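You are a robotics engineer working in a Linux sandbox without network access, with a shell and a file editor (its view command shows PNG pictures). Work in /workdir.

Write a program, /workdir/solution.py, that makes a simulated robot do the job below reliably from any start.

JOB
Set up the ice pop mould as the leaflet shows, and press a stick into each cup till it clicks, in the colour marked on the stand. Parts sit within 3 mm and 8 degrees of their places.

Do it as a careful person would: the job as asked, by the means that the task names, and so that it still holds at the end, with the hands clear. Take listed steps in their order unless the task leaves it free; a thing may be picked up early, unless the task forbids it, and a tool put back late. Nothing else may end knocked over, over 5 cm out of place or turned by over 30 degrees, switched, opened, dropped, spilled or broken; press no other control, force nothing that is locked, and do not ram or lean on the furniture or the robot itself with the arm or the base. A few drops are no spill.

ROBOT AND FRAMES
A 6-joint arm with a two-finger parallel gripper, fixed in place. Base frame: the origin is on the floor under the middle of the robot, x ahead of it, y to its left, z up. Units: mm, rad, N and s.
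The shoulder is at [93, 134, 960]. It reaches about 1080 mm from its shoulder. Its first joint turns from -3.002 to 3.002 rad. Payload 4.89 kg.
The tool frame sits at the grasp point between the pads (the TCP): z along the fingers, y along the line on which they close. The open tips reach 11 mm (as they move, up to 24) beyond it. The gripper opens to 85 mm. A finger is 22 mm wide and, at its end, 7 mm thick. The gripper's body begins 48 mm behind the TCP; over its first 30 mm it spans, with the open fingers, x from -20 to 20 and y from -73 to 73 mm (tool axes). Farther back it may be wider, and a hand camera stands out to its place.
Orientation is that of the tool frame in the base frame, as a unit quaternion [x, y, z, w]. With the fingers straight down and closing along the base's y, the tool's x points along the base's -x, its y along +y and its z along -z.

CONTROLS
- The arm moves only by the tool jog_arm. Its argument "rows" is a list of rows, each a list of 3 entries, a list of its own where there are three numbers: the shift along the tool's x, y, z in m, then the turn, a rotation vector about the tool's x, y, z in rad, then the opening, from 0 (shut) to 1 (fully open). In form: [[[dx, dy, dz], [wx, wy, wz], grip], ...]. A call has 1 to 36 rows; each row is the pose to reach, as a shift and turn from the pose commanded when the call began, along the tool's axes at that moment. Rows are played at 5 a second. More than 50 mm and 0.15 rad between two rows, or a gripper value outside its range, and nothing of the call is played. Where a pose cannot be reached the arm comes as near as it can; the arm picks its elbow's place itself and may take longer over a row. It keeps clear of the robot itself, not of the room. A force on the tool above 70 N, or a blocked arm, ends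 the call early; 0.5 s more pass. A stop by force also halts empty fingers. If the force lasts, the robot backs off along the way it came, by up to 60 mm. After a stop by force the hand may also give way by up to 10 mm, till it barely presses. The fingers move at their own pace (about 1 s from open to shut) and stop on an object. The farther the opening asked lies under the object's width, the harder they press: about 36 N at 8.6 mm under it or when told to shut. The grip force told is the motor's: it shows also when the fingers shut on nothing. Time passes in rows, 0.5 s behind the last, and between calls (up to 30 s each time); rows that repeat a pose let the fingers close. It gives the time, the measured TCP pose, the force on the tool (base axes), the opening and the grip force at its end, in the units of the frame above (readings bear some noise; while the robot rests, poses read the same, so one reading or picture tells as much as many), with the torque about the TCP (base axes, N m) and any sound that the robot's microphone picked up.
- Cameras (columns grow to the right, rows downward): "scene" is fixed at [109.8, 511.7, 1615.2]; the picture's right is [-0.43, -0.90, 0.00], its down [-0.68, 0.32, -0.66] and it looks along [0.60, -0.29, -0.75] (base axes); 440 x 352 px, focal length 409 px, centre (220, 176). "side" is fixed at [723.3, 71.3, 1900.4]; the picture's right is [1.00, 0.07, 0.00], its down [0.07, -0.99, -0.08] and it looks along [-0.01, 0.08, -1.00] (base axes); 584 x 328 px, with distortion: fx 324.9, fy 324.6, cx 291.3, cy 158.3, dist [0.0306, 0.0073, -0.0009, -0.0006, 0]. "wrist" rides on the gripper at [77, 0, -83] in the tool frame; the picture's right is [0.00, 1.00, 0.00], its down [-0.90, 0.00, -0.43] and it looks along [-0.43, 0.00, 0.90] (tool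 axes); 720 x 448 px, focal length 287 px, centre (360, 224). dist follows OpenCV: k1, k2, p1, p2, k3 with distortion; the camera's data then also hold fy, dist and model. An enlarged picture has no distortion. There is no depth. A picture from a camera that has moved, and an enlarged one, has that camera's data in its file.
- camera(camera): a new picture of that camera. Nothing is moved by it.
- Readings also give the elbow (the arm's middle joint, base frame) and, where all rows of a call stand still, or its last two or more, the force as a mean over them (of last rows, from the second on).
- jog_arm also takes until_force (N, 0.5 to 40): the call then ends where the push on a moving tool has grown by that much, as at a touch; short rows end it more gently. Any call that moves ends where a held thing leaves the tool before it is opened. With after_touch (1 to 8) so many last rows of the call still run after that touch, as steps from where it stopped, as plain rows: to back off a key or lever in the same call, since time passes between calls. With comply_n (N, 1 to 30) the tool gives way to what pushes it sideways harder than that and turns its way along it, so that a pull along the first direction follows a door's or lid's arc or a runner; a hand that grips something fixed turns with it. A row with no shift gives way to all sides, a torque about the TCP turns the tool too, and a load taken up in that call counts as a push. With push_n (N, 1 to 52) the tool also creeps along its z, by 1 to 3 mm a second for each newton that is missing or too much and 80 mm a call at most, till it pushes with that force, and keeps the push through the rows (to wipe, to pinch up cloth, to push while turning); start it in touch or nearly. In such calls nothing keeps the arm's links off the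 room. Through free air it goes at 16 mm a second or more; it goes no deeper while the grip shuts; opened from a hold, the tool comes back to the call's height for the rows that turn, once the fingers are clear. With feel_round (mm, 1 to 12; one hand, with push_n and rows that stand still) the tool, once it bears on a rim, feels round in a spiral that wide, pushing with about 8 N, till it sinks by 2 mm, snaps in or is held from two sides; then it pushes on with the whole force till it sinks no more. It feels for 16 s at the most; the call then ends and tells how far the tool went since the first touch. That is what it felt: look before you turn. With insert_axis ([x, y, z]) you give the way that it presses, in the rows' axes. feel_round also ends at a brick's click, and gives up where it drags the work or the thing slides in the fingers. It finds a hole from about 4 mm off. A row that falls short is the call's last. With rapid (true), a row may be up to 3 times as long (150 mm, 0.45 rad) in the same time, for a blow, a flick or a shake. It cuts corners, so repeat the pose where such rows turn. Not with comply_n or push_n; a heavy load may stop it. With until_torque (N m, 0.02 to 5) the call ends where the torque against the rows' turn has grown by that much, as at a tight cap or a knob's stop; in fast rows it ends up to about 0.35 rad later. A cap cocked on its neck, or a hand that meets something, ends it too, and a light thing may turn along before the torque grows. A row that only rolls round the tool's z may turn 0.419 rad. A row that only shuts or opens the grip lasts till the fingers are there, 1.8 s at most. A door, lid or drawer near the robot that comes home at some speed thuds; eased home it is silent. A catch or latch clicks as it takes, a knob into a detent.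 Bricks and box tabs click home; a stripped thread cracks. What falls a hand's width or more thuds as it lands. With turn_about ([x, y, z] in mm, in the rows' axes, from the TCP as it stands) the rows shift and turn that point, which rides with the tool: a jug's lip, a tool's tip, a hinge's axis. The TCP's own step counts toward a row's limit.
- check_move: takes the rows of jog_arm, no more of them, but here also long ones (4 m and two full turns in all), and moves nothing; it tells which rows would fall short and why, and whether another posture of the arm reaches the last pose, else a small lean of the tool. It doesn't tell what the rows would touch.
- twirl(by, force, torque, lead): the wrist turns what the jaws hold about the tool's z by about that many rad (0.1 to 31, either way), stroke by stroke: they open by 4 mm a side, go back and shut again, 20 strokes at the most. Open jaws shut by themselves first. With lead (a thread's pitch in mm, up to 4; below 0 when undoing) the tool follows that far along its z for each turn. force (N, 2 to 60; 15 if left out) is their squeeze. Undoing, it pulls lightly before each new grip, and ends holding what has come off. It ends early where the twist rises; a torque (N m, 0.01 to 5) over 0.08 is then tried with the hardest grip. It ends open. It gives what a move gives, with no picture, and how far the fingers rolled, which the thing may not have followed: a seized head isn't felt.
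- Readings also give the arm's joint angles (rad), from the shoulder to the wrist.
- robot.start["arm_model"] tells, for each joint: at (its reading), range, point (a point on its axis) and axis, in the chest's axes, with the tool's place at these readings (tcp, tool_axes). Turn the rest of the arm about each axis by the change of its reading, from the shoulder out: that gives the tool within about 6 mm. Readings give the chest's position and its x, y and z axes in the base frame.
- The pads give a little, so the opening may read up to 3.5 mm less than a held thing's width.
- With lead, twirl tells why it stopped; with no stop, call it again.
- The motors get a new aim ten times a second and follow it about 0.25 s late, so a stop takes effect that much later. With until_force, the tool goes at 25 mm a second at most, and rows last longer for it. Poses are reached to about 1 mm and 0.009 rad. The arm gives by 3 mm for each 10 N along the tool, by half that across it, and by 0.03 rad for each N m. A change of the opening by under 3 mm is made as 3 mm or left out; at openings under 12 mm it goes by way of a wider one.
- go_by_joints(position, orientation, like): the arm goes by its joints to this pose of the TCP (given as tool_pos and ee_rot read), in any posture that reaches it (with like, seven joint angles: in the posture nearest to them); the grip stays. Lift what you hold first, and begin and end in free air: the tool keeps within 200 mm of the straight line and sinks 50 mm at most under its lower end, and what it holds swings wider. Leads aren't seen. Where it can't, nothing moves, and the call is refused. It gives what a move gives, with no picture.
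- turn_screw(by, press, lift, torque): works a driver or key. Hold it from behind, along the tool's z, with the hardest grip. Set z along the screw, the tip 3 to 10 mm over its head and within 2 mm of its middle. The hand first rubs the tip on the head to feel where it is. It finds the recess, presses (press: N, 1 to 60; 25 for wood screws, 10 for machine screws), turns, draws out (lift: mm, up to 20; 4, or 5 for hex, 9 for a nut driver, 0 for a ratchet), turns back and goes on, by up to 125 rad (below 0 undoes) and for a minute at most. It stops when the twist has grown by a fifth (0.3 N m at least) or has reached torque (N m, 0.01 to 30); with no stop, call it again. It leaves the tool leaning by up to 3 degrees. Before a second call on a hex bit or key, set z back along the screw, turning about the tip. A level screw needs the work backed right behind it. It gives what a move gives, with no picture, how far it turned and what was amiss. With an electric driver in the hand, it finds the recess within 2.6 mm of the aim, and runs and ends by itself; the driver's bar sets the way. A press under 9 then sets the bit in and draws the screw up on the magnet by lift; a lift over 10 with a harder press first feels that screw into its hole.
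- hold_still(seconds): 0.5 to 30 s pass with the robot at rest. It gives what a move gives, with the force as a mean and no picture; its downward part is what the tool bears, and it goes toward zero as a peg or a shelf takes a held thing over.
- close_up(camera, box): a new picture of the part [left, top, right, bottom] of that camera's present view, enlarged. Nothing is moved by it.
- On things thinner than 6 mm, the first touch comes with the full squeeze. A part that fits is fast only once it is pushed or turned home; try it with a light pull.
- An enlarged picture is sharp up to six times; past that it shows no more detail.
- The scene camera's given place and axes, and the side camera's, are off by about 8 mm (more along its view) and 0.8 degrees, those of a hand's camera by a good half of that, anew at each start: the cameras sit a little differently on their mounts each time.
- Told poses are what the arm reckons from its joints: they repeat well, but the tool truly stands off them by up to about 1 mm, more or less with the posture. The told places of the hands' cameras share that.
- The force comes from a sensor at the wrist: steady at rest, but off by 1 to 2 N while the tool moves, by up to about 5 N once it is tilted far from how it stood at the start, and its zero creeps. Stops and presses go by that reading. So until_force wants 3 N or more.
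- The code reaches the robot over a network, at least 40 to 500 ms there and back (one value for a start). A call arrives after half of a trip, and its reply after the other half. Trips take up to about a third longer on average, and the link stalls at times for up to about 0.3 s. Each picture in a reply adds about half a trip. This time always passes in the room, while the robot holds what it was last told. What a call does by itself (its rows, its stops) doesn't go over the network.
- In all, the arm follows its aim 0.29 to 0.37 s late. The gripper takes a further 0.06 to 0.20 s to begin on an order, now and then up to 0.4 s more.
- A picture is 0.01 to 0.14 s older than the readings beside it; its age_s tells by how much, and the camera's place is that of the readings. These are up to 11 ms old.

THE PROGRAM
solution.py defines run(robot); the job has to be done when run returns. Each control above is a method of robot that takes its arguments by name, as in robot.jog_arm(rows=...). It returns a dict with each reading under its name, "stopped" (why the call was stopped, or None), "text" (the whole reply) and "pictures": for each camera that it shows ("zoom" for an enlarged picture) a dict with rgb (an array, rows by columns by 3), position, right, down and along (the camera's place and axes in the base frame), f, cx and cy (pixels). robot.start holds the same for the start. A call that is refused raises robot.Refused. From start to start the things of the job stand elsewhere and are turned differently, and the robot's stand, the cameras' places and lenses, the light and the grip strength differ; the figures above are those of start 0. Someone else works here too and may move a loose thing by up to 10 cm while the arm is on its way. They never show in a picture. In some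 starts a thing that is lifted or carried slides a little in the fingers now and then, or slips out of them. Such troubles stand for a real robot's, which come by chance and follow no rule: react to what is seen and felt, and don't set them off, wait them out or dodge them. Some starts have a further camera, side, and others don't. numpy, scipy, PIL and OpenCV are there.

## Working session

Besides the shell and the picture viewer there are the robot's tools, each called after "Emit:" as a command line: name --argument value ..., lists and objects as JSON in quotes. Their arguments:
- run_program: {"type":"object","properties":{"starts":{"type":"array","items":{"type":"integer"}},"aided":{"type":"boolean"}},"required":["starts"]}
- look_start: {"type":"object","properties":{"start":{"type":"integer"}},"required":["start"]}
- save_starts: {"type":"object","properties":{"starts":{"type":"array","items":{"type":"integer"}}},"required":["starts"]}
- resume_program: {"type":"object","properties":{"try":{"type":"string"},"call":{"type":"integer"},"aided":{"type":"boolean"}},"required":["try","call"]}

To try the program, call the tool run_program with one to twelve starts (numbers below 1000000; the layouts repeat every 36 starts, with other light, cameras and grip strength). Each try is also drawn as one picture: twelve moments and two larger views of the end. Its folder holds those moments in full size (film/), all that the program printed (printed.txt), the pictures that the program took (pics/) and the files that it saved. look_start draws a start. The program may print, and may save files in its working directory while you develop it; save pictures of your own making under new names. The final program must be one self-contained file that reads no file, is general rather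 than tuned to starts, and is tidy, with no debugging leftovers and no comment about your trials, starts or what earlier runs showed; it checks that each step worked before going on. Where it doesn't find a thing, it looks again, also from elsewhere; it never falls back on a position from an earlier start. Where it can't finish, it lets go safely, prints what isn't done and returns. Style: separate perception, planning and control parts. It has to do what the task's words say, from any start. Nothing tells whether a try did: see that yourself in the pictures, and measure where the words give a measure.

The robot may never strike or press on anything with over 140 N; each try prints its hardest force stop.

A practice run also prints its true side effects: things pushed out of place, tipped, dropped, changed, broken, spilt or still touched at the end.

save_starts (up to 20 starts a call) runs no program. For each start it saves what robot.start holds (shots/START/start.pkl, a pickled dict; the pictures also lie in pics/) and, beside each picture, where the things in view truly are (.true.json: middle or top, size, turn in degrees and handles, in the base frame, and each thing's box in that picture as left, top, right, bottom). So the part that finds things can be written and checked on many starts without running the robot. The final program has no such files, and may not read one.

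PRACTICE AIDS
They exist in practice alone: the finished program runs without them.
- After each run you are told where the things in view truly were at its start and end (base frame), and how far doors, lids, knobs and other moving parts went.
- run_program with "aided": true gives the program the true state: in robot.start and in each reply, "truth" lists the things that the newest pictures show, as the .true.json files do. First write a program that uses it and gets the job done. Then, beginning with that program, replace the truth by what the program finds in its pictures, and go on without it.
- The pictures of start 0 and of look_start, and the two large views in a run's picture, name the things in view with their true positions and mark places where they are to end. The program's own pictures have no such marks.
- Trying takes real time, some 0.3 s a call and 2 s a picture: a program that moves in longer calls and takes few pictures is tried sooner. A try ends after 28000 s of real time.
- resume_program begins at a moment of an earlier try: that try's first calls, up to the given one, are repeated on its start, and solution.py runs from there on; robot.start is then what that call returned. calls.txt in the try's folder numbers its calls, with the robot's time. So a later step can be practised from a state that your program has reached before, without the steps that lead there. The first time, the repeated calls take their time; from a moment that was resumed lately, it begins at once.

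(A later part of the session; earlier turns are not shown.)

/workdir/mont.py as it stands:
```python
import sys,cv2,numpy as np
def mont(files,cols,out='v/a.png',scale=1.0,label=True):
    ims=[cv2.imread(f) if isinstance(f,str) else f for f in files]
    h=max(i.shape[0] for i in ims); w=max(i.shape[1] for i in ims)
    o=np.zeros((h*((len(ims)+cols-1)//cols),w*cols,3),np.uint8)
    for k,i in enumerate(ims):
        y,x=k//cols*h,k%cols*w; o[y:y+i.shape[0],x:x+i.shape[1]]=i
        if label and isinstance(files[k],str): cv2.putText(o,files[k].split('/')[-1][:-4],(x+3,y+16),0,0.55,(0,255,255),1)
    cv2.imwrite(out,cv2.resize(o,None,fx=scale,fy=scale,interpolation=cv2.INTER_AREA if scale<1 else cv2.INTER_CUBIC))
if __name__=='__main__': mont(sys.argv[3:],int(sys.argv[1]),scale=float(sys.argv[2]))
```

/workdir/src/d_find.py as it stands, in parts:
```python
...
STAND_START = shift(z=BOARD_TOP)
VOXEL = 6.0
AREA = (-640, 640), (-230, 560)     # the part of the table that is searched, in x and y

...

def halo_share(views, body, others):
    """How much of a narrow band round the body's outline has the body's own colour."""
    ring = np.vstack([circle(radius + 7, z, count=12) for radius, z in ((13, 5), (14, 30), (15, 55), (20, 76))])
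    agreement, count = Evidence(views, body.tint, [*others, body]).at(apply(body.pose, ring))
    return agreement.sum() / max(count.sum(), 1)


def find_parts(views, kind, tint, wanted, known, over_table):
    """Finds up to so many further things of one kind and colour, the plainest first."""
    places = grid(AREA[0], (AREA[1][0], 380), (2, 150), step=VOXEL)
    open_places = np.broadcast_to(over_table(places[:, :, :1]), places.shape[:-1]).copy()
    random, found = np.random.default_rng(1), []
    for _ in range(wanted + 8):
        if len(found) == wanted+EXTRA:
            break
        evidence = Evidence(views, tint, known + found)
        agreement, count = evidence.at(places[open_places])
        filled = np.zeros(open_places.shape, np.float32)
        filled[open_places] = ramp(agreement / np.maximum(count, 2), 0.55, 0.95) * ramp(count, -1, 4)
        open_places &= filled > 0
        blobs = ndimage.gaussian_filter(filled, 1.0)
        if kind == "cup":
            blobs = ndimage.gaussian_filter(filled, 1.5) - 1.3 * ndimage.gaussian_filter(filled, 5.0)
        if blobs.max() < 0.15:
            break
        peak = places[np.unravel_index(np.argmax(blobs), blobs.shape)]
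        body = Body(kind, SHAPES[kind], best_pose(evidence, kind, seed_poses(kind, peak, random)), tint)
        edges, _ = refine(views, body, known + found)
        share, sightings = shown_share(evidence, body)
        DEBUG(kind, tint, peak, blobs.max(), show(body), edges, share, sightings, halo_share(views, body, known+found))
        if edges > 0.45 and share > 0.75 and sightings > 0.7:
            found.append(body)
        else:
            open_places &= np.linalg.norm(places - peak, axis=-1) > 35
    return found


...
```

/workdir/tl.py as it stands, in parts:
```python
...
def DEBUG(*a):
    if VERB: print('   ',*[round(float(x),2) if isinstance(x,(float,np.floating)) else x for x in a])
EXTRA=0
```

```bash
cd /workdir && cat src/e_space.py src/g_arm.py
```

```text
# ======================================================================================
# Planning: where the arm can go
# ======================================================================================

class Kinematics:
    """The six-joint arm, solved in closed form for the elbow-up posture."""

    def __init__(self, start):
        model = start["arm_model"]
        points = np.array(model["point"]) + start["chest position"]
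        axes = np.array(model["axis"])
        tcp = np.array(model["tcp"]) + start["chest position"]
        self.origin = points[0]
        self.upper = np.linalg.norm(np.cross(points[3] - points[1], axes[1]))
        self.fore = np.linalg.norm(np.cross(points[4] - points[3], axes[1]))
        self.side = (points[5] - points[0]) @ axes[1]
        self.wrist = abs((points[6] - points[5]) @ axes[5])
        self.hand = (tcp - points[5]) @ axes[6]
        self.limits = np.delete(np.array(model["range"]), 2, axis=0)

    def _directions(self, first):
        zero = np.zeros_like(first)
        return (np.stack([np.cos(first), np.sin(first), zero], -1),
                np.stack([-np.sin(first), np.cos(first), zero], -1))

    def forward(self, joints):
        """Tool poses in the base frame, and the places of the arm's joints."""
        q = np.atleast_2d(joints)
        out, across = self._directions(q[:, 0])
        sin, cos = (lambda a: np.sin(a)[:, None]), (lambda a: np.cos(a)[:, None])
        fore_angle = q[:, 1] + q[:, 2]
        pitch = fore_angle - q[:, 3]
        elbow = self.origin + self.upper * (sin(q[:, 1]) * out + cos(q[:, 1]) * Z)
        wrist = elbow + self.fore * (sin(fore_angle) * out + cos(fore_angle) * Z)
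        link = cos(pitch) * out - sin(pitch) * Z
        z = (-cos(pitch) * Z - sin(pitch) * out) * sin(q[:, 4]) + across * cos(q[:, 4])
        x = -link * cos(q[:, 5]) - np.cross(z, link) * sin(q[:, 5])
        knuckle = wrist + self.side * across
        centre = knuckle + self.wrist * link
        poses = np.tile(np.eye(4), (len(q), 1, 1))
        poses[:, :3] = np.stack([x, np.cross(z, x), z, centre + self.hand * z], -1)
        return poses, (elbow, wrist, knuckle, centre)

    def inverse(self, poses):
        """Joint angles for tool poses in the base frame; NaN where out of reach."""
        poses = np.reshape(poses, (-1, 4, 4))
        x, z = poses[:, :3, 0], poses[:, :3, 2]
        centre = poses[:, :3, 3] - self.hand * z - self.origin
        dot = lambda a, b: np.sum(a * b, -1)
        with np.errstate(invalid="ignore", divide="ignore"):
            first = (np.arctan2(centre[:, 1], centre[:, 0])
                     - np.arcsin(self.side / np.hypot(centre[:, 0], centre[:, 1])))
            out, across = self._directions(first)
            fifth = np.arccos(np.clip(dot(z, across), -1, 1))
            pitch = np.arctan2(-dot(z, out), -z[:, 2])
            link = np.cos(pitch)[:, None] * out - np.sin(pitch)[:, None] * Z
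            sixth = np.arctan2(-dot(x, np.cross(z, link)), -dot(x, link))
            wrist = centre - self.wrist * link
            ahead, up = dot(wrist, out), wrist[:, 2]
            elbow = np.arccos((ahead ** 2 + up ** 2 - self.upper ** 2 - self.fore ** 2)
                              / (2 * self.upper * self.fore))
            second = np.arctan2(ahead, up) - np.arctan2(self.fore * np.sin(elbow),
                                                        self.upper + self.fore * np.cos(elbow))
        return np.stack([first, second, elbow, second + elbow - pitch, fifth, sixth], -1)


JOINT_MARGINS = np.array([0.1, 0.1, 0.12, 0.08, 0.1, 0.07])
WRIST_MARGIN = 0.3      # keeps the fifth joint off its singular position
FAR = 40.0              # gaps are not measured beyond this


class Space:
    """What the arm can reach and what it would touch. Poses are in the board's frame."""

    def __init__(self, start):
        self.kinematics = Kinematics(start)
        self.frame = np.eye(4)

    @property
    def shoulder(self):
        return apply(invert(self.frame), self.kinematics.origin)

    def joints(self, tools):
        return self.kinematics.inverse(self.frame @ np.asarray(tools))

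    def tools(self, joints):
        return invert(self.frame) @ self.kinematics.forward(joints)[0]

    def allowed(self, joints, share=1.0):
        low, high = self.kinematics.limits.T
        inside = (joints > low + share * JOINT_MARGINS) & (joints < high - share * JOINT_MARGINS)
        return inside.all(-1) & (np.sin(joints[..., 4]) > share * WRIST_MARGIN)

    def _balls(self, joints, opening, load):
        """Centres and radii of balls round hand, load and arm, and the hand's gap to the forearm."""
        tools, places = self.kinematics.forward(joints)
        elbow, wrist, knuckle, centre = places
        pads, rest = hand_balls(float(opening))
        hand = np.vstack([pads, rest + (0, 0, 0, 2.0)] + ([] if load is None else [load]))
        centres, radii = [apply(tools, hand[:, :3])], [hand[:, 3]]
        across, z = unit(knuckle - wrist), tools[:, :3, 2]
        for a, b, count, radius in ((elbow, elbow + 140 * across, 3, 68), (elbow, wrist, 11, 48),
                                    (wrist - 5 * across, knuckle, 5, 48), (knuckle, centre, 4, 48),
                                    (centre - 12 * z, centre + 90 * z, 4, 46)):
            centres.append(np.linspace(a, b, count, axis=1))
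            radii.append(np.full(count, radius))
        big = hand[:, 3] > 9
        apart = np.linalg.norm(centres[0][:, big, None] - centres[2][:, None], axis=-1).min(-1)
        own_gap = (apart - hand[big, 3]).min(-1) - 60
        return apply(invert(self.frame), np.concatenate(centres, 1)), np.concatenate(radii), own_gap

    def gaps(self, joints, opening, bodies, load=None):
        """For each posture, the least gap to the table, to the arm itself and to each body."""
        openings = np.broadcast_to(np.round(opening), len(joints))
        result = np.empty((len(joints), 2 + len(bodies)))
        for value in np.unique(openings):
            centres, radii, own_gap = self._balls(joints[openings == value], value, load)
            result[openings == value] = np.column_stack([(centres[..., 2] - radii).min(1), own_gap,
                                                         ball_gaps(centres, radii, bodies)])
        return result.clip(max=FAR)

    def along(self, first, last, straight):
        """Closely spaced postures between two others, with the TCP on a line or left to swing."""
        ends = self.tools([first, last])
        count = int(max(distance(*ends) / 8, np.abs(last - first).max() / 0.04)) + 2
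        joints = np.linspace(first, last, count)
        if straight:
            tools = self.tools(joints)
            tools[:, :3, 3] = line(ends[0, :3, 3], ends[1, :3, 3], count)
            joints = self.joints(tools)
            if not self.allowed(joints[1:-1], 0.5).all() or np.abs(np.diff(joints, axis=0)).max() > 0.2:
                return None
        return joints

    def raised(self, tool, height):
        """The posture with the tool at least this high, drawn toward the robot if need be."""
        if tool[2, 3] >= height:
            return self.joints(tool)[0]
        inward = unit((self.shoulder - tool[:3, 3]) * (1, 1, 0))
        tools = [pose((height - tool[2, 3]) * Z + pull * inward) @ tool for pull in range(0, 240, 15)]
        joints = self.joints(tools)
        joints = joints[self.allowed(joints) & (abs(joints[:, 5] - self.joints(tool)[0, 5]) < 1)]
        return joints[0] if len(joints) else None

    def route(self, start, goal, opening, bodies, load=None, room=20.0):
        """The lowest clear path from one tool pose to another, or None."""
        ends = self.joints([start, goal])
        if not np.isfinite(ends).all():
            return None
        at_ends = self.gaps(ends, opening, bodies, load).clip(max=room + 1.5) - 1.5
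        for straight, height in sorted(itertools.product((True, False), (0, 130, 170, 210, 260, 330, 420)),
                                       key=lambda option: option[1] + 120 * (not option[0])):
            stops = [ends[0], self.raised(start, height), self.raised(goal, height), ends[1]]
            if any(stop is None for stop in stops):
                continue
            legs = [self.along(a, b, straight) for a, b in zip(stops, stops[1:])]
            if any(leg is None for leg in legs):
                continue
            joints = np.vstack(legs)
            tools = self.tools(joints)
            travelled = np.linalg.norm(tools[:, None, :3, 3] - np.array([start, goal])[:, :3, 3], axis=-1)
            needed = (at_ends + 0.3 * travelled[..., None]).min(1).clip(max=room)
            if (self.gaps(joints, opening, bodies, load) >= needed).all():
                return tools
        return None


def ball_gaps(centres, radii, bodies):
    """The least gap between each set of balls and each body, up to FAR."""
    result = np.full((len(centres), len(bodies)), FAR)
    top = max((apply(body.pose, body.shape.corners)[:, 2].max() for body in bodies), default=0)
    sets, balls = np.nonzero(centres[..., 2] - radii < top + FAR)
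    points, sizes = centres[sets, balls], radii[balls]

    def box_gap(places, low, high):
        return np.linalg.norm(np.maximum(np.maximum(low - places, places - high), 0), axis=1)

    for column, body in enumerate(bodies):
        corners = apply(body.pose, body.shape.corners)
        near = np.flatnonzero(box_gap(points, corners.min(0), corners.max(0)) - sizes < FAR)
        local = apply(invert(body.pose), points[near])
        for solid in body.shape.solids:
            gap = box_gap(local, solid.low, solid.high) - sizes[near]
            close = gap < FAR / 2
            gap[close] = np.maximum(solid.gap(local[close]) - sizes[near][close],
                                    np.where(gap[close] > -sizes[near][close], gap[close], -np.inf))
            np.minimum.at(result[:, column], sets[near], gap)
    return result


def aimed(eye, target, roll):
    """The tool pose whose camera, at the eye, sees the target a little above the fingers."""
    camera = pose(eye, axes_from(np.subtract(target, eye), np.cross(-Z, heading(roll))))
    return camera @ turn(-0.2 * X) @ invert(CAMERA_IN_TOOL)


def overview_pose(space, eye, target, roll):
    """A reachable tool pose as near as can be to a wanted view."""
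    inward = unit((space.shoulder - eye) * (1, 1, 0))
    tools = np.array([aimed(eye + pull * inward, target, roll + rad(extra))
                      for pull in range(0, 400, 20) for extra in (0, 15, -15, 30, -30)])
    tools = tools[space.allowed(space.joints(tools), 1.5)]
    return tools[0] if len(tools) else None


# ======================================================================================
# Control
# ======================================================================================

class Setback(Exception):
    """A step did not work out; the job looks again and plans anew."""


MAX_ROWS = 36


def paced(tools, step, angle=0.13):
    """Poses along a path, one for each row, starting and ending softly."""
    steps = np.array([step_between(a, b) for a, b in zip(tools, tools[1:])])
    effort = np.maximum(np.linalg.norm(steps[:, :3], axis=1) / step, np.linalg.norm(steps[:, 3:], axis=1) / angle)
    progress = np.r_[0, np.cumsum(effort + 1e-9)]
    count = int(np.ceil(progress[-1]))
    speeds = np.r_[1 / 3, 2 / 3, np.ones(count - 2), 2 / 3, 1 / 3] if count > 2 else np.ones(count)
    places = np.interp(np.cumsum(speeds) / speeds.sum() * progress[-1], progress, np.arange(len(tools)))
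    index = np.minimum(places.astype(int), len(steps) - 1)
    return [tools[i] @ nudge(steps[i] * (place - i)) for i, place in zip(index, places)]


class Arm:
    """Moves the arm, works the gripper and takes pictures. Poses are in the board's frame."""

    def __init__(self, robot, space):
        self.robot, self.space = robot, space
        self.reply = robot.start
        self.asked_opening = FULL_OPENING
        self.bias = np.eye(4)

    @property
    def reading(self):
        return pose(self.reply["tool_pos"], Rotation.from_quat(self.reply["ee_rot"]).as_matrix())

    @property
    def pose(self):
        """The tool's pose, brought into line with the latest picture's camera pose."""
        return invert(self.space.frame) @ self.reading @ self.bias

    @property
    def opening(self):
        return self.reply["opening"]

    def play(self, tools, rest=0, **options):
        """Sends one row for each pose, then rests; tells whether all rows were played."""
        tools, origin = list(tools) + [tools[-1]] * rest, self.pose
        grip = float(np.clip(self.asked_opening / FULL_OPENING, 0, 1))
        for first in range(0, len(tools), MAX_ROWS):
            batch = tools[first:first + MAX_ROWS]
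            steps = [step_between(origin, tool) for tool in batch]
            rows = [[(step[:3] / 1000).tolist(), step[3:].tolist(), grip] for step in steps]
            self.reply = self.robot.jog_arm(rows=rows, **options)
            if self.reply["stopped"]:
                return False
            origin = batch[-1]
        return True

    def follow(self, path, step=40.0, rest=2):
        return self.play(paced([self.pose] + list(path[1:]), step), rest)

    def move(self, tool, step=20.0, rest=0, **options):
        """A straight move."""
        return self.play(paced([self.pose, tool], step), rest, **options)

    def set_opening(self, opening):
        self.asked_opening = opening
        self.play([self.pose], rest=1)
```

```bash
cd /workdir && cat src/f_plan.py
```

```text
# ======================================================================================
# Planning: how to take a part and where to put it
# ======================================================================================

BACK_OFF = 50.0         # the hand comes in, and leaves, along its own axis over this length
PAD_HALF = 11.0
RELEASE_PLAY = 9.0      # the fingers open by this much to let go
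RESTING_TILT = dict(cup=rad(85), stick=rad(107))
PARKING = [(x, y, BOARD_TOP) for y in (10, -25, 45) for x in (-240, -195, -285)] + [
    (-400, 20, 0), (-400, -70, 0), (-260, -115, 0), (-170, -115, 0), (-200, 200, 0), (-90, 200, 0)]


@dataclass
class Grasp:
    tool: np.ndarray
    width: float        # of the part between the pads
    opening: float      # of the fingers on the way in
    cost: float


@dataclass
class Placing:
    part: np.ndarray    # the part's pose when it is let go
    tool: np.ndarray
    cost: float


def slant_of(grip):
    """The angle between the fingers and a held part's downward axis; grip is its pose in the tool."""
    return np.arccos(np.clip(-grip[2, 2], -1, 1))


def twist_of(grip):
    """How far the pads are off lying flat on the faces of a stick's handle."""
    return np.arccos(min(abs(grip[1, 1]), 1))


def jaw_axes(roll, slant, bank=0.0):
    """Tool axes in a part's frame: closing along heading(roll), and slanted off straight down."""
    approach = np.sin(slant) * np.cross(Z, heading(roll)) - np.cos(slant) * Z
    return np.column_stack([np.cross(heading(roll), approach), heading(roll), approach]) @ turn(bank * X)[:3, :3]


def holds_on(part):
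    """Ways to hold a part: a point and tool axes in its frame, its width, the depth and the cost."""
    level = np.arctan2(part.pose[2, 0], -part.pose[2, 1]) if tilt_of(part.pose) > rad(45) else 0.0
    rolls = level + rad(np.arange(0, 360, 15))
    if part.kind == "rail":
        for x, slant, bank in itertools.product((0, -25, 25, -55, 55, -80, 80), range(-30, 31, 10), (0, -4, 4, -8, 8)):
            for depth in (8.0, 3.5):
                yield (x, 0, 0), jaw_axes(np.pi / 2, rad(slant), rad(bank)), 44.0, depth, (x / 45) ** 2 + (bank / 6) ** 2
    elif part.kind == "cup":
        for roll, slant in itertools.product(rolls, rad(np.arange(0, 150, 10))):
            if slant < rad(75):
                yield (0, 0, 77), jaw_axes(roll, slant), 2 * COLLAR_RADIUS, 5.0, 0.0
            if slant > rad(45):
                yield (0, 0, 45), jaw_axes(roll, slant), 29.0, 9.0, 0.5
    else:
        for roll, slant in itertools.product(rolls, rad(np.arange(0, 160, 7.5))):
            across = np.abs(heading(roll)[:2])
            twist = np.arctan2(*across)
            for z in (20, 28) if slant < rad(100) else (27,):
                room = z - DISC_TOP - 1.5 - PAD_HALF * np.sin(slant)
                depth = min(room / max(np.cos(slant), 0.01), 14.0)
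                cost = 0.8 * np.sin(2 * twist) ** 2 + 0.4 * np.sin(twist) + 0.03 * (z - 20)
                yield (0, 0, z), jaw_axes(roll, slant), 2 * (HANDLE_HALF - 1) @ across + 2, depth, cost
            for z in (-25, -42) if slant > rad(75) else ():
                yield (0, 0, z), jaw_axes(roll, slant), 2 * np.dot((3.8, 1.6), across), 7.0, 1.5 - z / 50


def grasps_on(part):
    """Grasps from above, each as deep as the surface under the part allows."""
    grasps = []
    for point, axes, width, most, cost in holds_on(part):
        point, axes = apply(part.pose, point), part.pose[:3, :3] @ axes
        if axes[2, 2] > -0.45 or abs(axes[2, 1]) > 0.8:
            continue
        for play, extra in ((14.0, 0.0), (7.0, 0.8)):
            corner = PAD_HALF * abs(axes[2, 0]) + ((width + play) / 2 + 7.5) * abs(axes[2, 1])
            depths = {min(most, (point[2] - floor - 1.8 - corner) / -axes[2, 2]) for floor in (0, BOARD_TOP)}
            for depth in (depth for depth in depths if depth >= 1):
                tool = pose(point + (depth - finger_tip(width)) * axes[:, 2], axes)
                grasps += [Grasp(either, width, 2 * round((width + play) / 2), cost + extra + 2 * np.exp(-depth / 3))
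                           for either in (tool, tool * (-1, -1, 1, 1))]
    return grasps


def with_ways_out(tools, lift):
    """For each tool pose: itself, backed off along its axis, and lifted straight up."""
    return np.stack([tools, tools @ shift(z=-BACK_OFF), shift(z=lift) @ tools], axis=1)


def posture_costs(space, stages):
    """The joint angles for sets of tool poses, and what each set costs; inf where out of reach."""
    joints = space.joints(stages.reshape(-1, 4, 4)).reshape(stages.shape[:2] + (6,))
    lean = np.arccos(np.clip(-stages[:, 0, 2, 2], -1, 1))
    costs = (lean / rad(50)) ** 2 + 4 * np.exp(-joints[..., 2].min(1) / 0.25)
    usable = space.allowed(joints).all(1) & (np.ptp(joints[..., 5], axis=1) < 1) & (lean < rad(80))
    return joints, np.where(usable, costs, np.inf)


def clearance_costs(space, joints, opening, width, bodies):
    """What it costs to pass this near to other things, open on the way in and shut on the way up."""
    there, backed, lifted = np.moveaxis(joints, 1, 0)
    least = np.full(len(joints), FAR)
    for postures, openings in ((there, opening), (there, width), ((2 * there + backed) / 3, opening),
                               (backed, opening), ((there + lifted) / 2, width)):
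        left = np.flatnonzero(least > 0.8)
        gaps = space.gaps(postures[left], np.broadcast_to(openings, len(joints))[left], bodies)
        over_surface = [body.kind == "board" for body in bodies]
        gaps[:, 0] = np.where(gaps[:, 0] > 0.8, FAR, 0)
        least[left] = np.minimum(least[left], gaps.min(1))
    return np.where(least > 0.8, 2.5 * np.exp(-(least - 1) / 3.5), np.inf)


def lift_for(part):
    """How far a part has to go straight up to come free."""
    return 70.0 if part.kind == "stick" and tilt_of(part.pose) < rad(45) or part.seat else 40.0


def usable_grasps(space, part, others, suits):
    """The grasps that suit the purpose and that the arm can make, the best first."""
    grasps = [grasp for grasp in grasps_on(part) if np.isfinite(suits(invert(grasp.tool) @ part.pose))]
    if not grasps:
        return []
    joints, costs = posture_costs(space, with_ways_out(np.array([grasp.tool for grasp in grasps]), lift_for(part)))
    left = np.flatnonzero(np.isfinite(costs))
    openings, widths = (np.array([(grasp.opening, 2 * round(grasp.width / 2)) for grasp in grasps])[left]).T
    costs[left] += clearance_costs(space, joints[left], openings, widths, others)
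    costs[left] += np.where(space.gaps(joints[left, 0], widths + 4, [part])[:, 2] > 0.3, 0, np.inf)
    for grasp, cost in zip(grasps, costs):
        grasp.cost += cost + suits(invert(grasp.tool) @ part.pose)
    return sorted((grasp for grasp in grasps if np.isfinite(grasp.cost)), key=lambda grasp: grasp.cost)


def turned_about(places, count):
    return np.array([place @ turn(yaw * Z) for place in places for yaw in np.arange(count) * 2 * np.pi / count])


@dataclass(eq=False)
class Seat:
    """A part's place in the mould."""
    name: str
    kind: str
    place: np.ndarray   # in the stand's frame
    column: int = None
    part: Body = None


class ToSeat:
    """The goal of putting a part in its place in the mould."""

    def __init__(self, seat, stand):
        self.seat, self.anchor = seat, stand
        self.lift = dict(rail=30.0, cup=82.0, stick=74.0)[seat.kind]

    def suits(self, grip):
        """What a grip costs for this goal; inf where it will not do."""
        most = rad(dict(rail=180, cup=65, stick=32)[self.seat.kind])
        if slant_of(grip) > most or self.seat.kind == "stick" and twist_of(grip) > rad(20):
            return np.inf
        return 0.0 if self.seat.kind == "rail" else 2 * (slant_of(grip) / most) ** 2

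    def places(self, part, grip, others):
        """Poses at which to let go of the part, and their costs."""
        place = self.anchor.pose @ self.seat.place
        if part.kind != "cup":
            return turned_about([place], 2), np.zeros(2)
        drops = np.array([0.0, 3.0, 6.0, 9.0])
        return turned_about([place @ shift(z=drop) for drop in drops], 24), np.repeat(drops / 4, 24)


class ToRack:
    """The goal of standing a stick in a free hole of the rack, where it can be taken from above."""
    lift = 72.0

    def __init__(self, board, shoulder, nearer_than=np.inf):
        self.anchor, self.shoulder, self.nearer_than = board, shoulder, nearer_than

    def suits(self, grip):
        return 2 * (slant_of(grip) / rad(65)) ** 2 if slant_of(grip) < rad(77) else np.inf

    def places(self, part, grip, others):
        holes = [self.anchor.pose @ shift(x, y, RACK_TOP - PLUG_FOOT) for x, y in RACK_HOLES]
        holes = turned_about([hole for hole in holes
                              if all(distance(hole, other.pose) > 44 for other in others if other.kind == "stick")], 24)
        if not len(holes):
            return holes, np.zeros(0)
        reach = np.linalg.norm((holes[:, :3, 3] - self.shoulder)[:, :2], axis=1)
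        return holes, np.where(reach < self.nearer_than, np.maximum(reach - 850, 0) / 30, np.inf)


class ToParking:
    """The goal of putting a part down on free ground, so that it is easy to take again."""
    lift = 40.0

    def __init__(self, board, shoulder):
        self.anchor, self.shoulder = board, shoulder

    def suits(self, grip):
        return 0.0

    def places(self, part, grip, others):
        upright = part.kind == "rail" or part.kind == "cup" and slant_of(grip) < rad(65)
        rest = np.eye(4)
        if not upright:
            rests = np.array([turn(RESTING_TILT[part.kind] * Y) @ turn(roll * Z) for roll in rad(np.arange(0, 360, 5))])
            rest = rests[np.argmin((rests @ invert(grip))[:, 2, 2])]
        rest = shift(z=-apply(rest, part.shape.corners)[:, 2].min()) @ rest
        poses = turned_about([self.anchor.pose @ shift(*spot) for spot in PARKING], 12) @ rest
        balls = LOAD_BALLS[part.kind]
        room = ball_gaps(apply(poses, balls[:, :3]), balls[:, 3], [body for body in others if body is not self.anchor])
        costs = np.where(room.min(1) > 20, (FAR - room.min(1)) / 8, np.inf) + np.repeat(np.arange(len(PARKING)) / 6, 12)
        if not upright:
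            to_robot = unit((self.shoulder - poses[:, :3, 3])[:, :2])
            off = np.arccos(np.clip(np.sum(to_robot * unit(poses[:, :2, 2]), 1), -1, 1))
            costs += ((off - rad(35)) / rad(40)) ** 2
        return poses, costs


def plan_placing(space, part, grip, width, goal, others):
    """The best way to let go of a held part at its goal, or None."""
    poses, costs = goal.places(part, grip, others)
    if not len(poses):
        return None
    tools = poses @ invert(grip)
    joints, posture = posture_costs(space, with_ways_out(tools, goal.lift))
    costs = costs + posture
    order = np.argsort(costs)[:np.isfinite(costs).sum()]
    best = None
    for batch in np.split(order, range(24, len(order), 24)):
        if not len(batch) or best and best.cost <= costs[batch[0]]:
            break
        totals = costs[batch] + clearance_costs(space, joints[batch], width + RELEASE_PLAY, width, others)
        if totals.min() < (best.cost if best else np.inf):
            best = Placing(poses[batch[np.argmin(totals)]], tools[batch[np.argmin(totals)]], totals.min())
    return best


@dataclass
class Move:
    part: Body
    goal: object
    grasp: Grasp
    placing: Placing

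    @property
    def cost(self):
        return self.grasp.cost + self.placing.cost


def plan_move(space, part, goal, others):
    """The best grasp with which a part can be brought to a goal, or None."""
    moves, tried = [], []
    for grasp in usable_grasps(space, part, others, goal.suits):
        grip = invert(grasp.tool) @ part.pose
        if any(np.abs(grip - other)[:3, :3].max() < 0.05 and distance(grip, other) < 3 for other in tried):
            continue
        tried.append(grip)
        placing = plan_placing(space, part, grip, grasp.width, goal, others)
        if placing:
            moves.append(Move(part, goal, grasp, placing))
        if len(moves) >= 6 or len(tried) >= 60:
            break
    return min(moves, key=lambda move: move.cost, default=None)


def plan_step(space, part, seat, board, stand, others):
    """The move that best brings a part nearer to its seat, and the likely cost of all that is left."""
    goals = [(ToSeat(seat, stand), 0.0)]
    if part.kind == "stick":
        standing = tilt_of(part.pose) < rad(45)
        reach = np.linalg.norm((part.pose[:3, 3] - space.shoulder)[:2])
        goals.append((ToRack(board, space.shoulder, reach + 30 if standing else np.inf), 6.0))
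    goals.append((ToParking(board, space.shoulder), 12.0 if part.kind == "stick" else 8.0))
    best, least = None, np.inf
    for goal, rest in goals:
        move = plan_move(space, part, goal, others) if rest + 1.5 < least else None
        if move and move.cost + rest < least:
            best, least = move, move.cost + rest
    return best, least


def leaflet_steps():
    """The seats of the mould, step by step as the leaflet lists them."""
    rows = ("back", ROW_Y), ("front", -ROW_Y)
    rail_top = WALL_TOP + 2 * RAIL_HALF[2]
    steps = [[Seat(f"{row} rail", "rail", shift(0, y, rail_top - RAIL_HALF[2])) for row, y in rows]]
    for kind, z in (("cup", rail_top - COLLAR_FOOT), ("stick", rail_top - COLLAR_FOOT + CUP_HEIGHT)):
        steps += [[Seat(f"{row} {side} {kind}", kind, shift(x, y, z), column)
                   for column, (side, x) in enumerate(zip(("left", "middle", "right"), CUP_XS))] for row, y in rows]
    return steps
```

```bash
cd /workdir && cat tl.py t_find.py t_plan.py dev.py t_dbg.py
```

```text
# offline test helpers
import pickle,glob,sys,time,os
for _f in sorted(glob.glob('/workdir/src/*.py')): exec(compile(open(_f).read(),_f,'exec'))
np.set_printoptions(precision=2,suppress=True,linewidth=200)
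from mont import mont
import lay
DEG=np.array([1,1,1,57.3,57.3,57.3])
def draw(view,bodies,scale=2,crop=None,others=()):
    im=cv2.resize(view.rgb[...,::-1],None,fx=scale,fy=scale,interpolation=cv2.INTER_CUBIC)
    for b in bodies:
        if not len(b.shape.edges) or b.tint is None: continue
        m=match_edges(view,b,view.depths([o for o in list(bodies)+list(others) if o is not b]),1)
        if m is None: continue
        for a,f in zip(view.project(apply(b.pose,m.points))[0],m.found):
            cv2.circle(im,tuple(((a*scale-0.5)*8).astype(int)),8,(255,255,0) if f>0.5 else (255,0,255),-1,cv2.LINE_AA,3)
    if crop is not None:
        c=(view.project(crop[0])[0]*scale).astype(int); h=int(crop[1]*scale)
        im=cv2.copyMakeBorder(im,h,h,h,h,cv2.BORDER_CONSTANT); c=np.clip(c,0,view.size*scale); im=im[c[1]:c[1]+2*h,c[0]:c[0]+2*h]
    return im
def show(b): return '%s %s %s yaw %.0f tilt %.1f head %.0f'%(b.kind,b.tint,b.pose[:3,3].round(1),np.degrees(yaw_of(b.pose)),np.degrees(tilt_of(b.pose)),np.degrees(np.arctan2(b.pose[1,2],b.pose[0,2])))
SURVEYS={int(r.split('start')[1]):r for r in sorted(glob.glob('/workdir/runs/00[89]_*'))}
VERB=False
def DEBUG(*a):
    if VERB: print('   ',*[round(float(x),2) if isinstance(x,(float,np.floating)) else x for x in a])
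EXTRA=0
exec(open('/workdir/tl.py').read())
VERB='-v' in sys.argv; EXTRA=2*("-x" in sys.argv)
MAPS=[]
def survey(s):
    L=pickle.load(open(SURVEYS[s]+'/log.pkl','rb')); lens=Lens(); t0=time.time()
    B=L['B']@nudge(np.random.default_rng(s).normal(size=6)*[8,8,6,0,0,0.02])
    V=[View(e['pic'],B,lens,85) for e in L['log']]
    lens.gain=TABLE_COLOUR/table_colour(V)
    bodies=calibrate(V); b0=bodies[0].pose; b0=pose(b0[:3,3],turn(yaw_of(b0)*Z)[:3,:3]); B=B@b0
    for v in V: v.told=invert(b0)@v.told
    for b in bodies: b.pose=invert(b0)@b.pose
    print('==',s,len(bodies),'frame',step_between(L['B'],B)*DEG,'mount',step_between(np.eye(4),lens.mount)*DEG,'%.1fs'%(time.time()-t0))
    if VERB: [print(show(b)) for b in bodies]
    stand=bodies[1]; print('label',read_label(V,stand,bodies)); bodies.append(label_of(stand)); over=table_top(V)
    for kind,tint,n in [('stick',t,2) for t in STICK_TINTS]+[('cup','white',6)]:
        bodies+=find_parts(V,kind,tint,n,bodies,over)
    T=lay.things(s); out=[]
    for b in bodies[5:]:
        c=apply(B,b.middle); t=min([t for t in T if b.kind in t['name']],key=lambda t:np.linalg.norm(t['centre']-c))
        out.append('%s %.1f/%.0f'%(b.tint[0],np.linalg.norm(t['centre']-c),np.degrees(tilt_of(b.pose))-t['tilt']))
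    print(len(out),' | '.join(out),'%.1fs'%(time.time()-t0))
    cl=find_clutter(V,bodies,over); h=(cl[0].shape.solids[0].distances<0).sum(2).T[::-1]
    im=cv2.resize(cv2.applyColorMap((h*7).astype('u1'),cv2.COLORMAP_JET),None,fx=5,fy=5,interpolation=0)
    for b in bodies:
        for so in b.shape.solids:
            p=apply(b.pose,so.points); cv2.polylines(im,[cv2.convexHull(np.c_[(p[:,0]+645)/2,(555-p[:,1])/2].astype('i4'))],True,(255,255,255))
    cv2.putText(im,str(s),(5,380),0,0.7,(0,255,255)); MAPS.append(im)
    pickle.dump((B,cl[0].shape.solids[0].distances<0,[(b.kind,b.tint,b.pose) for b in bodies]),open(f'v/found{s}.pkl','wb'))
    return V,bodies
if __name__=='__main__':
  for s in [int(a) for a in sys.argv[1:] if a[0]!='-'] or SURVEYS:
    V,bodies=survey(s)
  mont(MAPS,3,scale=0.8)
exec(open('/workdir/tl.py').read())
def load(s):
    B,filled,bs=pickle.load(open(f'v/found{s}.pkl','rb')); S=pickle.load(open(f'shots/{s}/start.pkl','rb'))
    sp=Space(S); sp.frame=B
    bodies=[Body(k,dict(SHAPES,board=BOARD)[k],P,t) for k,t,P in bs if k!='label']
    bodies.append(Body('clutter',Shape(plain=[Heap(grid(*AREA,(5,340),step=10.),filled)]),np.eye(4)))
    return sp,bodies
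def sim(s):
    sp,bodies=load(s); board,stand=bodies[:2]; t0=time.time(); out=[]; tool=invert(sp.frame)@pose([560,14,1065],np.diag([-1,1,-1]))
    for step in leaflet_steps():
        for seat in step:
            for n in range(5):
                c=[b for b in bodies if b.kind==seat.kind and not b.seat and (b.kind!='stick' or b.tint==STICK_TINTS[seat.column])]
                if seat.kind=='cup': c=sorted(c,key=lambda b:(tilt_of(b.pose)>1,np.linalg.norm(b.pose[:2,3])))[:2]
                r=[plan_step(sp,b,seat,board,stand,[o for o in bodies if o is not b]) for b in c]
                m,cost=min(r,key=lambda x:x[1])
                if m is None: out.append('FAIL %s %s'%(seat.name,[show(b) for b in c])); break
                others=[o for o in bodies if o is not m.part]; grip=invert(m.grasp.tool)@m.part.pose
                ld=LOAD_BALLS[m.part.kind].copy(); ld[:,:3]=apply(grip,ld[:,:3])
                r1=sp.route(tool,m.grasp.tool@shift(z=-BACK_OFF),m.grasp.opening,bodies)
                r2=sp.route(shift(z=lift_for(m.part))@m.grasp.tool,shift(z=m.goal.lift)@m.placing.tool,m.grasp.width,others,ld)
                tool=m.placing.tool@shift(z=-BACK_OFF)
                lean=lambda T:np.degrees(np.arccos(-T[2,2]))
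                out.append('%s%s>%s %.1f+%.1f s%.0f l%.0f/%.0f%s%s%s'%(m.part.kind[0],m.part.tint[0],type(m.goal).__name__[2],m.grasp.cost,m.placing.cost,np.degrees(slant_of(grip)),lean(m.grasp.tool),lean(m.placing.tool),' stem' if m.grasp.width<9 else '',' NOROUTE1' if r1 is None else '',' NOROUTE2' if r2 is None else ''))
                m.part.pose=m.placing.part
                if isinstance(m.goal,ToSeat): m.part.pose=stand.pose@seat.place; m.part.seat=seat; break
    print('==',s,len(out),'%.0fs'%(time.time()-t0)); print('   '+' | '.join(o for o in out if '-a' in sys.argv or 'NO' in o or not ('>S' in o and ' s0 ' in o)),flush=True)
if __name__=='__main__':
  for s in [int(a) for a in sys.argv[1:] if a[0]!='-'] or sorted(int(f[7:-4]) for f in glob.glob('v/found*.pkl')): sim(s)
import pickle
def truth_frame(robot):
    r=sorted([t for t in robot.start['truth'] if 'rail' in t['name']],key=lambda t:-t['centre'][1])
    a,b=np.array(r[0]['centre']),np.array(r[1]['centre'])
    return pose((a+b)/2,axes_from(Z,unit([1,-1,0])))@shift(0,-101.5,-26)
OVERVIEWS=[((-330,-140,400),(-300,20,0),90),((0,-250,330),(0,0,30),90),((290,-160,400),(280,10,0),90),
        ((250,60,400),(300,40,0),0),((60,190,400),(140,50,0),-40),((-250,170,400),(-230,30,0),200),((-40,0,420),(-40,40,0),140)]
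def run(robot):
    sp=Space(robot.start); arm=Arm(robot,sp); sp.frame=truth_frame(robot); log=[]
    env=[Body('x',Shape([],plain=[box((-500,500),(-180,300),(0,150)),box((-500,500),(300,700),(0,330))]),np.eye(4))]
    for e,t,r in OVERVIEWS:
        T=overview_pose(sp,np.array(e,float),t,rad(r)); p=sp.route(arm.pose,T,85,env)
        if p is None: print('no route',e); continue
        if not arm.follow(p): print(arm.reply['text'])
        rep=robot.camera(camera='wrist')
        log.append(dict(pic=rep['pictures']['wrist'],read={k:v for k,v in arm.reply.items() if k!='pictures'},err=step_between(T,arm.pose)))
    print(arm.reply['time'],np.abs([l['err'] for l in log]).max(0).round(3))
    pickle.dump(dict(log=log,B=sp.frame,start=robot.start),open('log.pkl','wb'))
exec(open('/workdir/t_plan.py').read().split("if __name__")[0])
sp,bodies=load(0); print(sp.shoulder)
def why(part,n=12):
    others=[o for o in bodies if o is not part]; G=grasps_on(part); T=np.array([g.tool for g in G])
    J,c=posture_costs(sp,with_ways_out(T,lift_for(part))); ok=np.flatnonzero(np.isfinite(c)); print(show(part),len(G),len(ok))
    if not len(ok): return
    g=sp.gaps(J[ok,0],np.array([G[i].opening for i in ok]),others); own=sp.gaps(J[ok,0],np.array([G[i].width+4 for i in ok]),[part])[:,2]
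    names=['table','self']+[o.kind for o in others]
    for k in np.argsort(-np.minimum(g.min(1),own+1))[:n]:
        i=ok[k]; print('  lean %.0f slant %.0f w %.0f op %.0f'%(np.degrees(np.arccos(-T[i,2,2])),np.degrees(slant_of(invert(T[i])@part.pose)),G[i].width,G[i].opening),J[i,0],'own %.1f'%own[k],[(names[j],round(float(g[k,j]),1)) for j in np.argsort(g[k])[:3]])
for b in bodies:
    if b.kind=='rail' and b.pose[0,3]>0 or b.tint=='red': why(b,8)
```

View /workdir/start0/pics/000_scene.png

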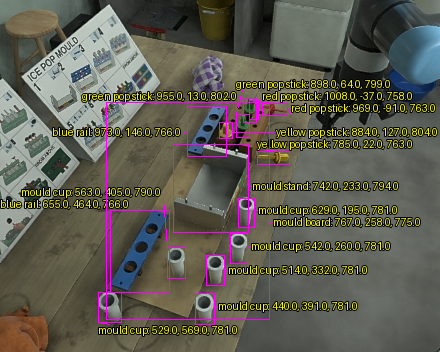

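```bash
cd /workdir && python3 - <<'E'
import re
p='src/d_find.py'; s=open(p).read()
a=s.index('def halo_share'); b=s.index('def find_parts')
s=s[:a]+s[b:]
s=s.replace('wanted+EXTRA','wanted')
s=re.sub(r'        DEBUG\(.*\n','',s)
s=s.replace('if edges > 0.45 and share > 0.75 and sightings > 0.7:','if edges > LEAST_EDGES[kind] and share > 0.75 and sightings > 0.7:')
s=s.replace('VOXEL = 6.0\n','LEAST_EDGES = dict(stand=0.45, rail=0.5, cup=0.55, stick=0.45)    # share of an outline that has to be seen\nVOXEL = 6.0\n')
open(p,'w').write(s)
p='src/f_plan.py'; s=open(p).read()
s=s.replace('        over_surface = [body.kind == "board" for body in bodies]\n','')
open(p,'w').write(s)
E
(python3 t_find.py 0 1 2 3 4 5 > v/f1.txt 2>&1 &  python3 t_find.py 12 14 19 24 27 30 > v/f2.txt 2>&1; wait); grep -v label v/f1.txt v/f2.txt | cut -d: -f2-
```

```text
== 0 4 frame [-0.23  0.11 -0.45  0.    0.   -0.02] mount [-2.5   0.82 -5.98  0.25 -0.57  0.22] 2.7s
12 r 0.4/0 | r 0.6/-1 | y 1.4/1 | y 0.4/0 | g 0.9/1 | g 0.3/-0 | w 0.2/0 | w 1.0/0 | w 0.8/0 | w 0.7/0 | w 0.4/0 | w 0.7/0 19.5s
== 1 4 frame [-1.1  -0.57 -1.36  0.    0.   -0.02] mount [ -2.37  -4.45 -11.25   0.54  -0.26  -0.04] 3.5s
12 r 1.3/1 | r 1.7/1 | y 1.2/0 | y 1.7/-0 | g 2.0/1 | g 2.6/-2 | w 1.0/0 | w 1.5/0 | w 1.2/0 | w 1.5/0 | w 1.4/1 | w 1.2/1 18.8s
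== 2 4 frame [ 0.6   0.61 -0.58  0.    0.    0.03] mount [-2.84 -1.4  -3.87 -0.17 -0.23  0.24] 4.4s
12 r 1.5/-1 | r 2.1/-2 | y 1.2/1 | y 0.7/0 | g 1.3/0 | g 1.1/0 | w 0.6/0 | w 0.3/0 | w 0.7/0 | w 0.6/-0 | w 0.5/0 | w 0.4/0 20.3s
== 3 4 frame [ 0.23  0.56 -0.25  0.    0.    0.02] mount [-1.99 -1.77 -4.57 -0.27 -0.23 -0.44] 3.4s
12 r 1.4/1 | r 0.8/-0 | y 0.6/-0 | y 0.5/-0 | g 0.9/0 | g 1.8/-1 | w 0.4/0 | w 0.4/0 | w 0.4/0 | w 0.6/0 | w 0.7/0 | w 0.4/0 17.7s
== 4 4 frame [-0.63  0.19 -0.81  0.    0.    0.  ] mount [ 0.83  2.68 -7.23 -0.4  -0.36  0.51] 3.1s
12 r 1.0/1 | r 0.2/1 | y 1.4/-0 | y 0.3/-0 | g 1.0/-0 | g 1.2/-0 | w 1.1/0 | w 0.5/0 | w 1.0/0 | w 0.7/0 | w 0.7/0 | w 1.4/0 18.5s
== 5 4 frame [ 0.56  0.51 -0.32  0.    0.   -0.08] mount [-4.35  2.4   5.52 -0.51  0.35  0.22] 2.8s
12 r 1.1/0 | r 1.4/0 | y 1.4/1 | y 1.0/0 | g 1.6/0 | g 1.3/-0 | w 0.5/0 | w 1.0/0 | w 0.2/1 | w 0.5/0 | w 0.6/0 | w 0.7/0 17.1s
== 12 4 frame [-0.95  1.08 -0.74  0.    0.    0.01] mount [ 2.74 -0.96 -5.92 -0.32 -0.13 -0.14] 2.7s
12 r 1.7/3 | r 2.0/-1 | y 0.8/0 | y 1.5/-0 | g 2.5/1 | g 2.6/1 | w 1.2/1 | w 1.6/0 | w 2.0/0 | w 1.7/0 | w 1.3/0 | w 1.3/0 17.9s
== 14 4 frame [-0.34  1.16 -1.45  0.    0.   -0.02] mount [-2.07 -5.07 -6.58 -0.23 -0.3   0.7 ] 3.1s
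12 r 0.8/2 | r 0.7/-1 | y 0.6/1 | y 0.5/-0 | g 1.5/-0 | g 0.8/1 | w 0.5/0 | w 0.7/0 | w 0.6/0 | w 0.2/1 | w 0.5/0 | w 0.5/0 18.7s
== 19 4 frame [-1.12  0.45 -0.69  0.    0.   -0.02] mount [ 5.78  4.55  0.87 -0.34  0.28 -0.19] 2.6s
12 r 1.4/-0 | r 1.1/-1 | y 1.1/0 | y 2.0/0 | g 1.4/-1 | g 1.4/2 | w 1.4/0 | w 1.9/0 | w 1.2/0 | w 1.5/0 | w 2.2/0 | w 1.9/0 20.2s
== 24 4 frame [-0.31 -1.01 -0.62  0.    0.   -0.  ] mount [-3.27  0.13  4.57 -0.19 -0.27 -0.09] 3.3s
12 r 1.2/-0 | r 1.5/-1 | y 1.3/1 | y 1.5/-0 | g 1.3/1 | g 1.9/0 | w 1.9/0 | w 1.5/0 | w 1.9/0 | w 2.1/0 | w 2.1/0 | w 1.2/0 19.0s
== 27 4 frame [ 0.09 -0.89 -0.05  0.    0.   -0.01] mount [ 0.14 -2.64 -3.3  -0.09 -0.15  0.1 ] 2.8s
12 r 2.0/0 | r 0.6/-1 | y 2.0/0 | y 1.1/-1 | g 0.9/0 | g 1.1/1 | w 1.1/0 | w 1.2/0 | w 1.4/0 | w 1.3/-0 | w 1.1/0 | w 1.1/0 18.3s
== 30 4 frame [ 0.01  0.28 -0.41  0.    0.    0.02] mount [ 5.56 -0.77  8.93 -0.68 -0.05  0.59] 2.6s
12 r 0.7/-0 | r 1.1/-0 | y 1.2/0 | y 0.5/0 | g 0.6/1 | g 1.4/0 | w 1.1/0 | w 1.3/0 | w 0.8/0 | w 0.3/0 | w 1.2/0 | w 1.2/0 16.8s
```

```bash
cd /workdir && export OMP_NUM_THREADS=1 OPENBLAS_NUM_THREADS=1 && (python3 t_plan.py 0 1 2 3 4 5 > v/p1.txt 2>&1 &  python3 t_plan.py 12 14 19 24 27 30 > v/p2.txt 2>&1; wait); cat v/p1.txt v/p2.txt
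```

```text
== 0 20 36s
   rb>S 5.0+1.1 s21 l21/21 NOROUTE2 | sr>P 2.6+0.1 s120 l10/13 stem | sr>R 5.0+1.5 s60 l47/60 | sr>P 2.9+0.3 s83 l30/24 stem NOROUTE2 | sr>R 5.5+1.5 s60 l47/60 | sy>P 0.9+0.4 s98 l18/10 | sy>R 4.8+1.5 s60 l47/60 | sg>S 0.7+0.1 s8 l14/7
== 1 22 36s
   rb>S 0.9+0.1 s10 l10/10 | rb>S 4.3+0.8 s13 l13/13 NOROUTE2 | sr>S 1.8+0.1 s7 l7/7 | sy>R 2.6+0.9 s45 l59/45 | sg>P 1.3+0.4 s98 l17/10 | sg>R 4.9+0.9 s45 l62/45 | sr>P 0.9+1.6 s120 l12/13 | sr>R 2.9+0.9 s45 l62/45 | sy>R 2.7+0.9 s45 l62/45 | sg>P 2.8+0.0 s105 l29/2 stem | sg>R 5.2+0.9 s45 l62/45 NOROUTE1
== 2 19 28s
   rb>S 6.1+1.7 s31 l31/31 NOROUTE2 | cw>S 0.6+2.1 s10 l10/10 | cw>S 2.4+3.6 s40 l45/40 | sr>R 3.1+1.2 s52 l54/53 | sy>S 0.8+0.2 s8 l8/7 | sg>P 5.9+0.3 s82 l51/25 stem NOROUTE2 | sg>R 5.6+0.9 s45 l62/45 | FAIL front left stick ['stick red [361.6  19.3  18.7] yaw -22 tilt 105.0 head 100'] | sy>P 1.4+0.5 s112 l15/6 | sy>R 4.7+0.9 s45 l62/45 | FAIL front right stick ['stick green [253.8 182.3  19. ] yaw 41 tilt 110.3 head -50']
== 3 26 50s
   rb>S 3.7+0.8 s13 l13/13 NOROUTE2 | sr>P 3.3+0.0 s98 l18/10 stem | sr>R 4.7+0.9 s45 l62/45 | sy>P 0.8+0.4 s98 l17/10 | sy>R 4.7+0.9 s45 l62/45 | sg>P 0.6+1.5 s105 l2/2 | sg>R 2.9+0.9 s45 l62/45 | sr>P 3.2+0.1 s90 l20/17 stem NOROUTE2 | sr>R 5.0+0.9 s45 l62/45 | sy>P 2.3+0.0 s105 l15/2 stem NOROUTE2 | sy>R 4.7+0.9 s45 l62/45 | sg>P 4.8+0.0 s98 l45/9 stem NOROUTE2 | sg>R 5.6+0.9 s45 l62/45 NOROUTE1
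== 4 21 50s
   rb>S 0.7+0.0 s0 l0/0 NOROUTE2 | rb>S 3.5+0.7 s8 l8/8 NOROUTE2 | sy>P 1.5+0.5 s113 l15/6 | sy>R 4.7+0.9 s45 l62/45 | sg>R 3.8+1.9 s67 l39/67 | sr>R 3.9+1.5 s60 l51/60 | sy>P 2.4+0.0 s112 l15/6 stem NOROUTE2 | sy>R 4.7+0.9 s45 l62/45 | sg>R 4.4+2.3 s75 l32/75
== 5 20 46s
   rb>S 3.5+0.7 s8 l8/8 NOROUTE2 | sr>R 5.1+2.3 s75 l35/75 | sg>R 3.1+0.9 s45 l62/45 | sr>P 1.4+0.5 s112 l16/6 | sr>R 4.6+0.9 s45 l62/45 | sy>R 2.8+0.9 s45 l62/45 | sg>R 3.3+0.9 s45 l61/45
== 12 21 32s
   rb>S 5.1+1.2 s21 l21/21 NOROUTE2 | cw>S 0.6+2.1 s10 l10/10 | sr>S 2.2+0.3 s23 l21/22 | sy>R 2.9+0.9 s45 l62/45 | sg>P 5.7+0.1 s90 l49/17 stem | sg>R 5.3+0.9 s45 l62/45 | sr>P 2.6+0.0 s112 l29/6 stem NOROUTE2 | sr>R 5.6+0.9 s45 l62/45 | sy>P 0.7+0.5 s98 l17/10 | sy>R 4.7+0.9 s45 l62/45 | FAIL front right stick ['stick green [375.5  91.6  18.6] yaw 92 tilt 107.7 head 104']
== 14 20 26s
   FAIL front rail ['rail blue [224.9 101.6  26.3] yaw 0 tilt 0.0 head -157'] | cw>S 0.8+0.2 s10 l10/10 | cw>S 2.0+0.5 s30 l55/30 | sr>S 1.1+0.2 s15 l13/15 | sg>P 2.3+0.1 s105 l2/2 stem NOROUTE2 | sg>R 4.6+0.9 s45 l62/45 | sr>P 2.5+0.1 s105 l15/2 stem NOROUTE2 | sr>R 5.5+0.9 s45 l62/45 | sy>P 1.9+0.4 s113 l14/6 | sy>R 5.0+0.9 s45 l62/45 | FAIL front right stick ['stick green [368.    3.5  20.4] yaw -83 tilt 107.6 head -95']
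== 19 23 39s
   FAIL front rail ['rail blue [224.9 101.7  25.9] yaw 0 tilt 0.0 head -25'] | cw>S 2.0+0.5 s30 l55/30 | sr>P 0.2+1.6 s97 l9/10 | sr>R 3.0+1.2 s52 l54/53 | sy>P 1.5+0.5 s112 l15/6 NOROUTE2 | sy>R 4.7+0.9 s45 l62/45 | sg>R 1.8+0.5 s30 l32/30 | FAIL front left stick ['stick red [227.2 175.3  19.6] yaw -16 tilt 106.8 head 155'] | sy>P 1.7+0.5 s120 l19/13 NOROUTE2 | sy>R 4.7+0.9 s45 l62/45 | sg>P 2.5+0.1 s113 l16/6 stem | sg>R 4.7+0.9 s45 l62/45
== 24 20 41s
   rb>S 6.1+1.7 s31 l31/31 NOROUTE2 | cw>S 0.6+2.1 s10 l10/10 | sr>P 3.5+0.1 s120 l30/13 stem | sr>P 2.2+0.0 s105 l2/2 stem | sr>P 2.2+0.0 s105 l2/2 stem | sr>P 2.2+0.0 s105 l2/2 stem | sr>P 2.2+0.0 s105 l2/2 stem | sg>S 0.9+0.2 s7 l7/7 | sr>R 5.2+0.9 s45 l62/45 | sy>R 2.7+0.9 s45 l62/45 | FAIL front right stick ['stick green [376.2 -60.6  19.6] yaw -61 tilt 107.0 head -81']
== 27 21 39s
   rb>S 3.7+0.8 s13 l13/13 NOROUTE2 | cw>S 2.1+4.1 s50 l35/50 | sr>R 2.9+0.9 s45 l62/45 | sg>R 6.4+2.3 s75 l32/75 | sr>P 2.4+0.5 s90 l22/17 | sr>R 4.7+0.9 s45 l62/45 | sy>R 2.8+0.9 s45 l61/45 NOROUTE1 | sg>P 4.0+0.5 s83 l29/24 NOROUTE2 | sg>R 4.7+0.9 s45 l62/45
== 30 22 46s
   rb>S 3.5+0.8 s13 l13/13 | cw>P 0.5+0.2 s70 l15/15 | cw>S 2.3+3.0 s30 l55/30 | sr>R 2.9+0.9 s45 l62/45 | sr>P 2.0+0.5 s90 l22/17 | sr>R 4.7+0.9 s45 l62/45 | sy>P 2.2+0.1 s105 l2/2 stem | sy>R 4.6+0.9 s45 l62/45 NOROUTE1 | sg>P 3.1+0.2 s128 l33/21 stem | sg>R 5.2+0.9 s45 l62/45
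```

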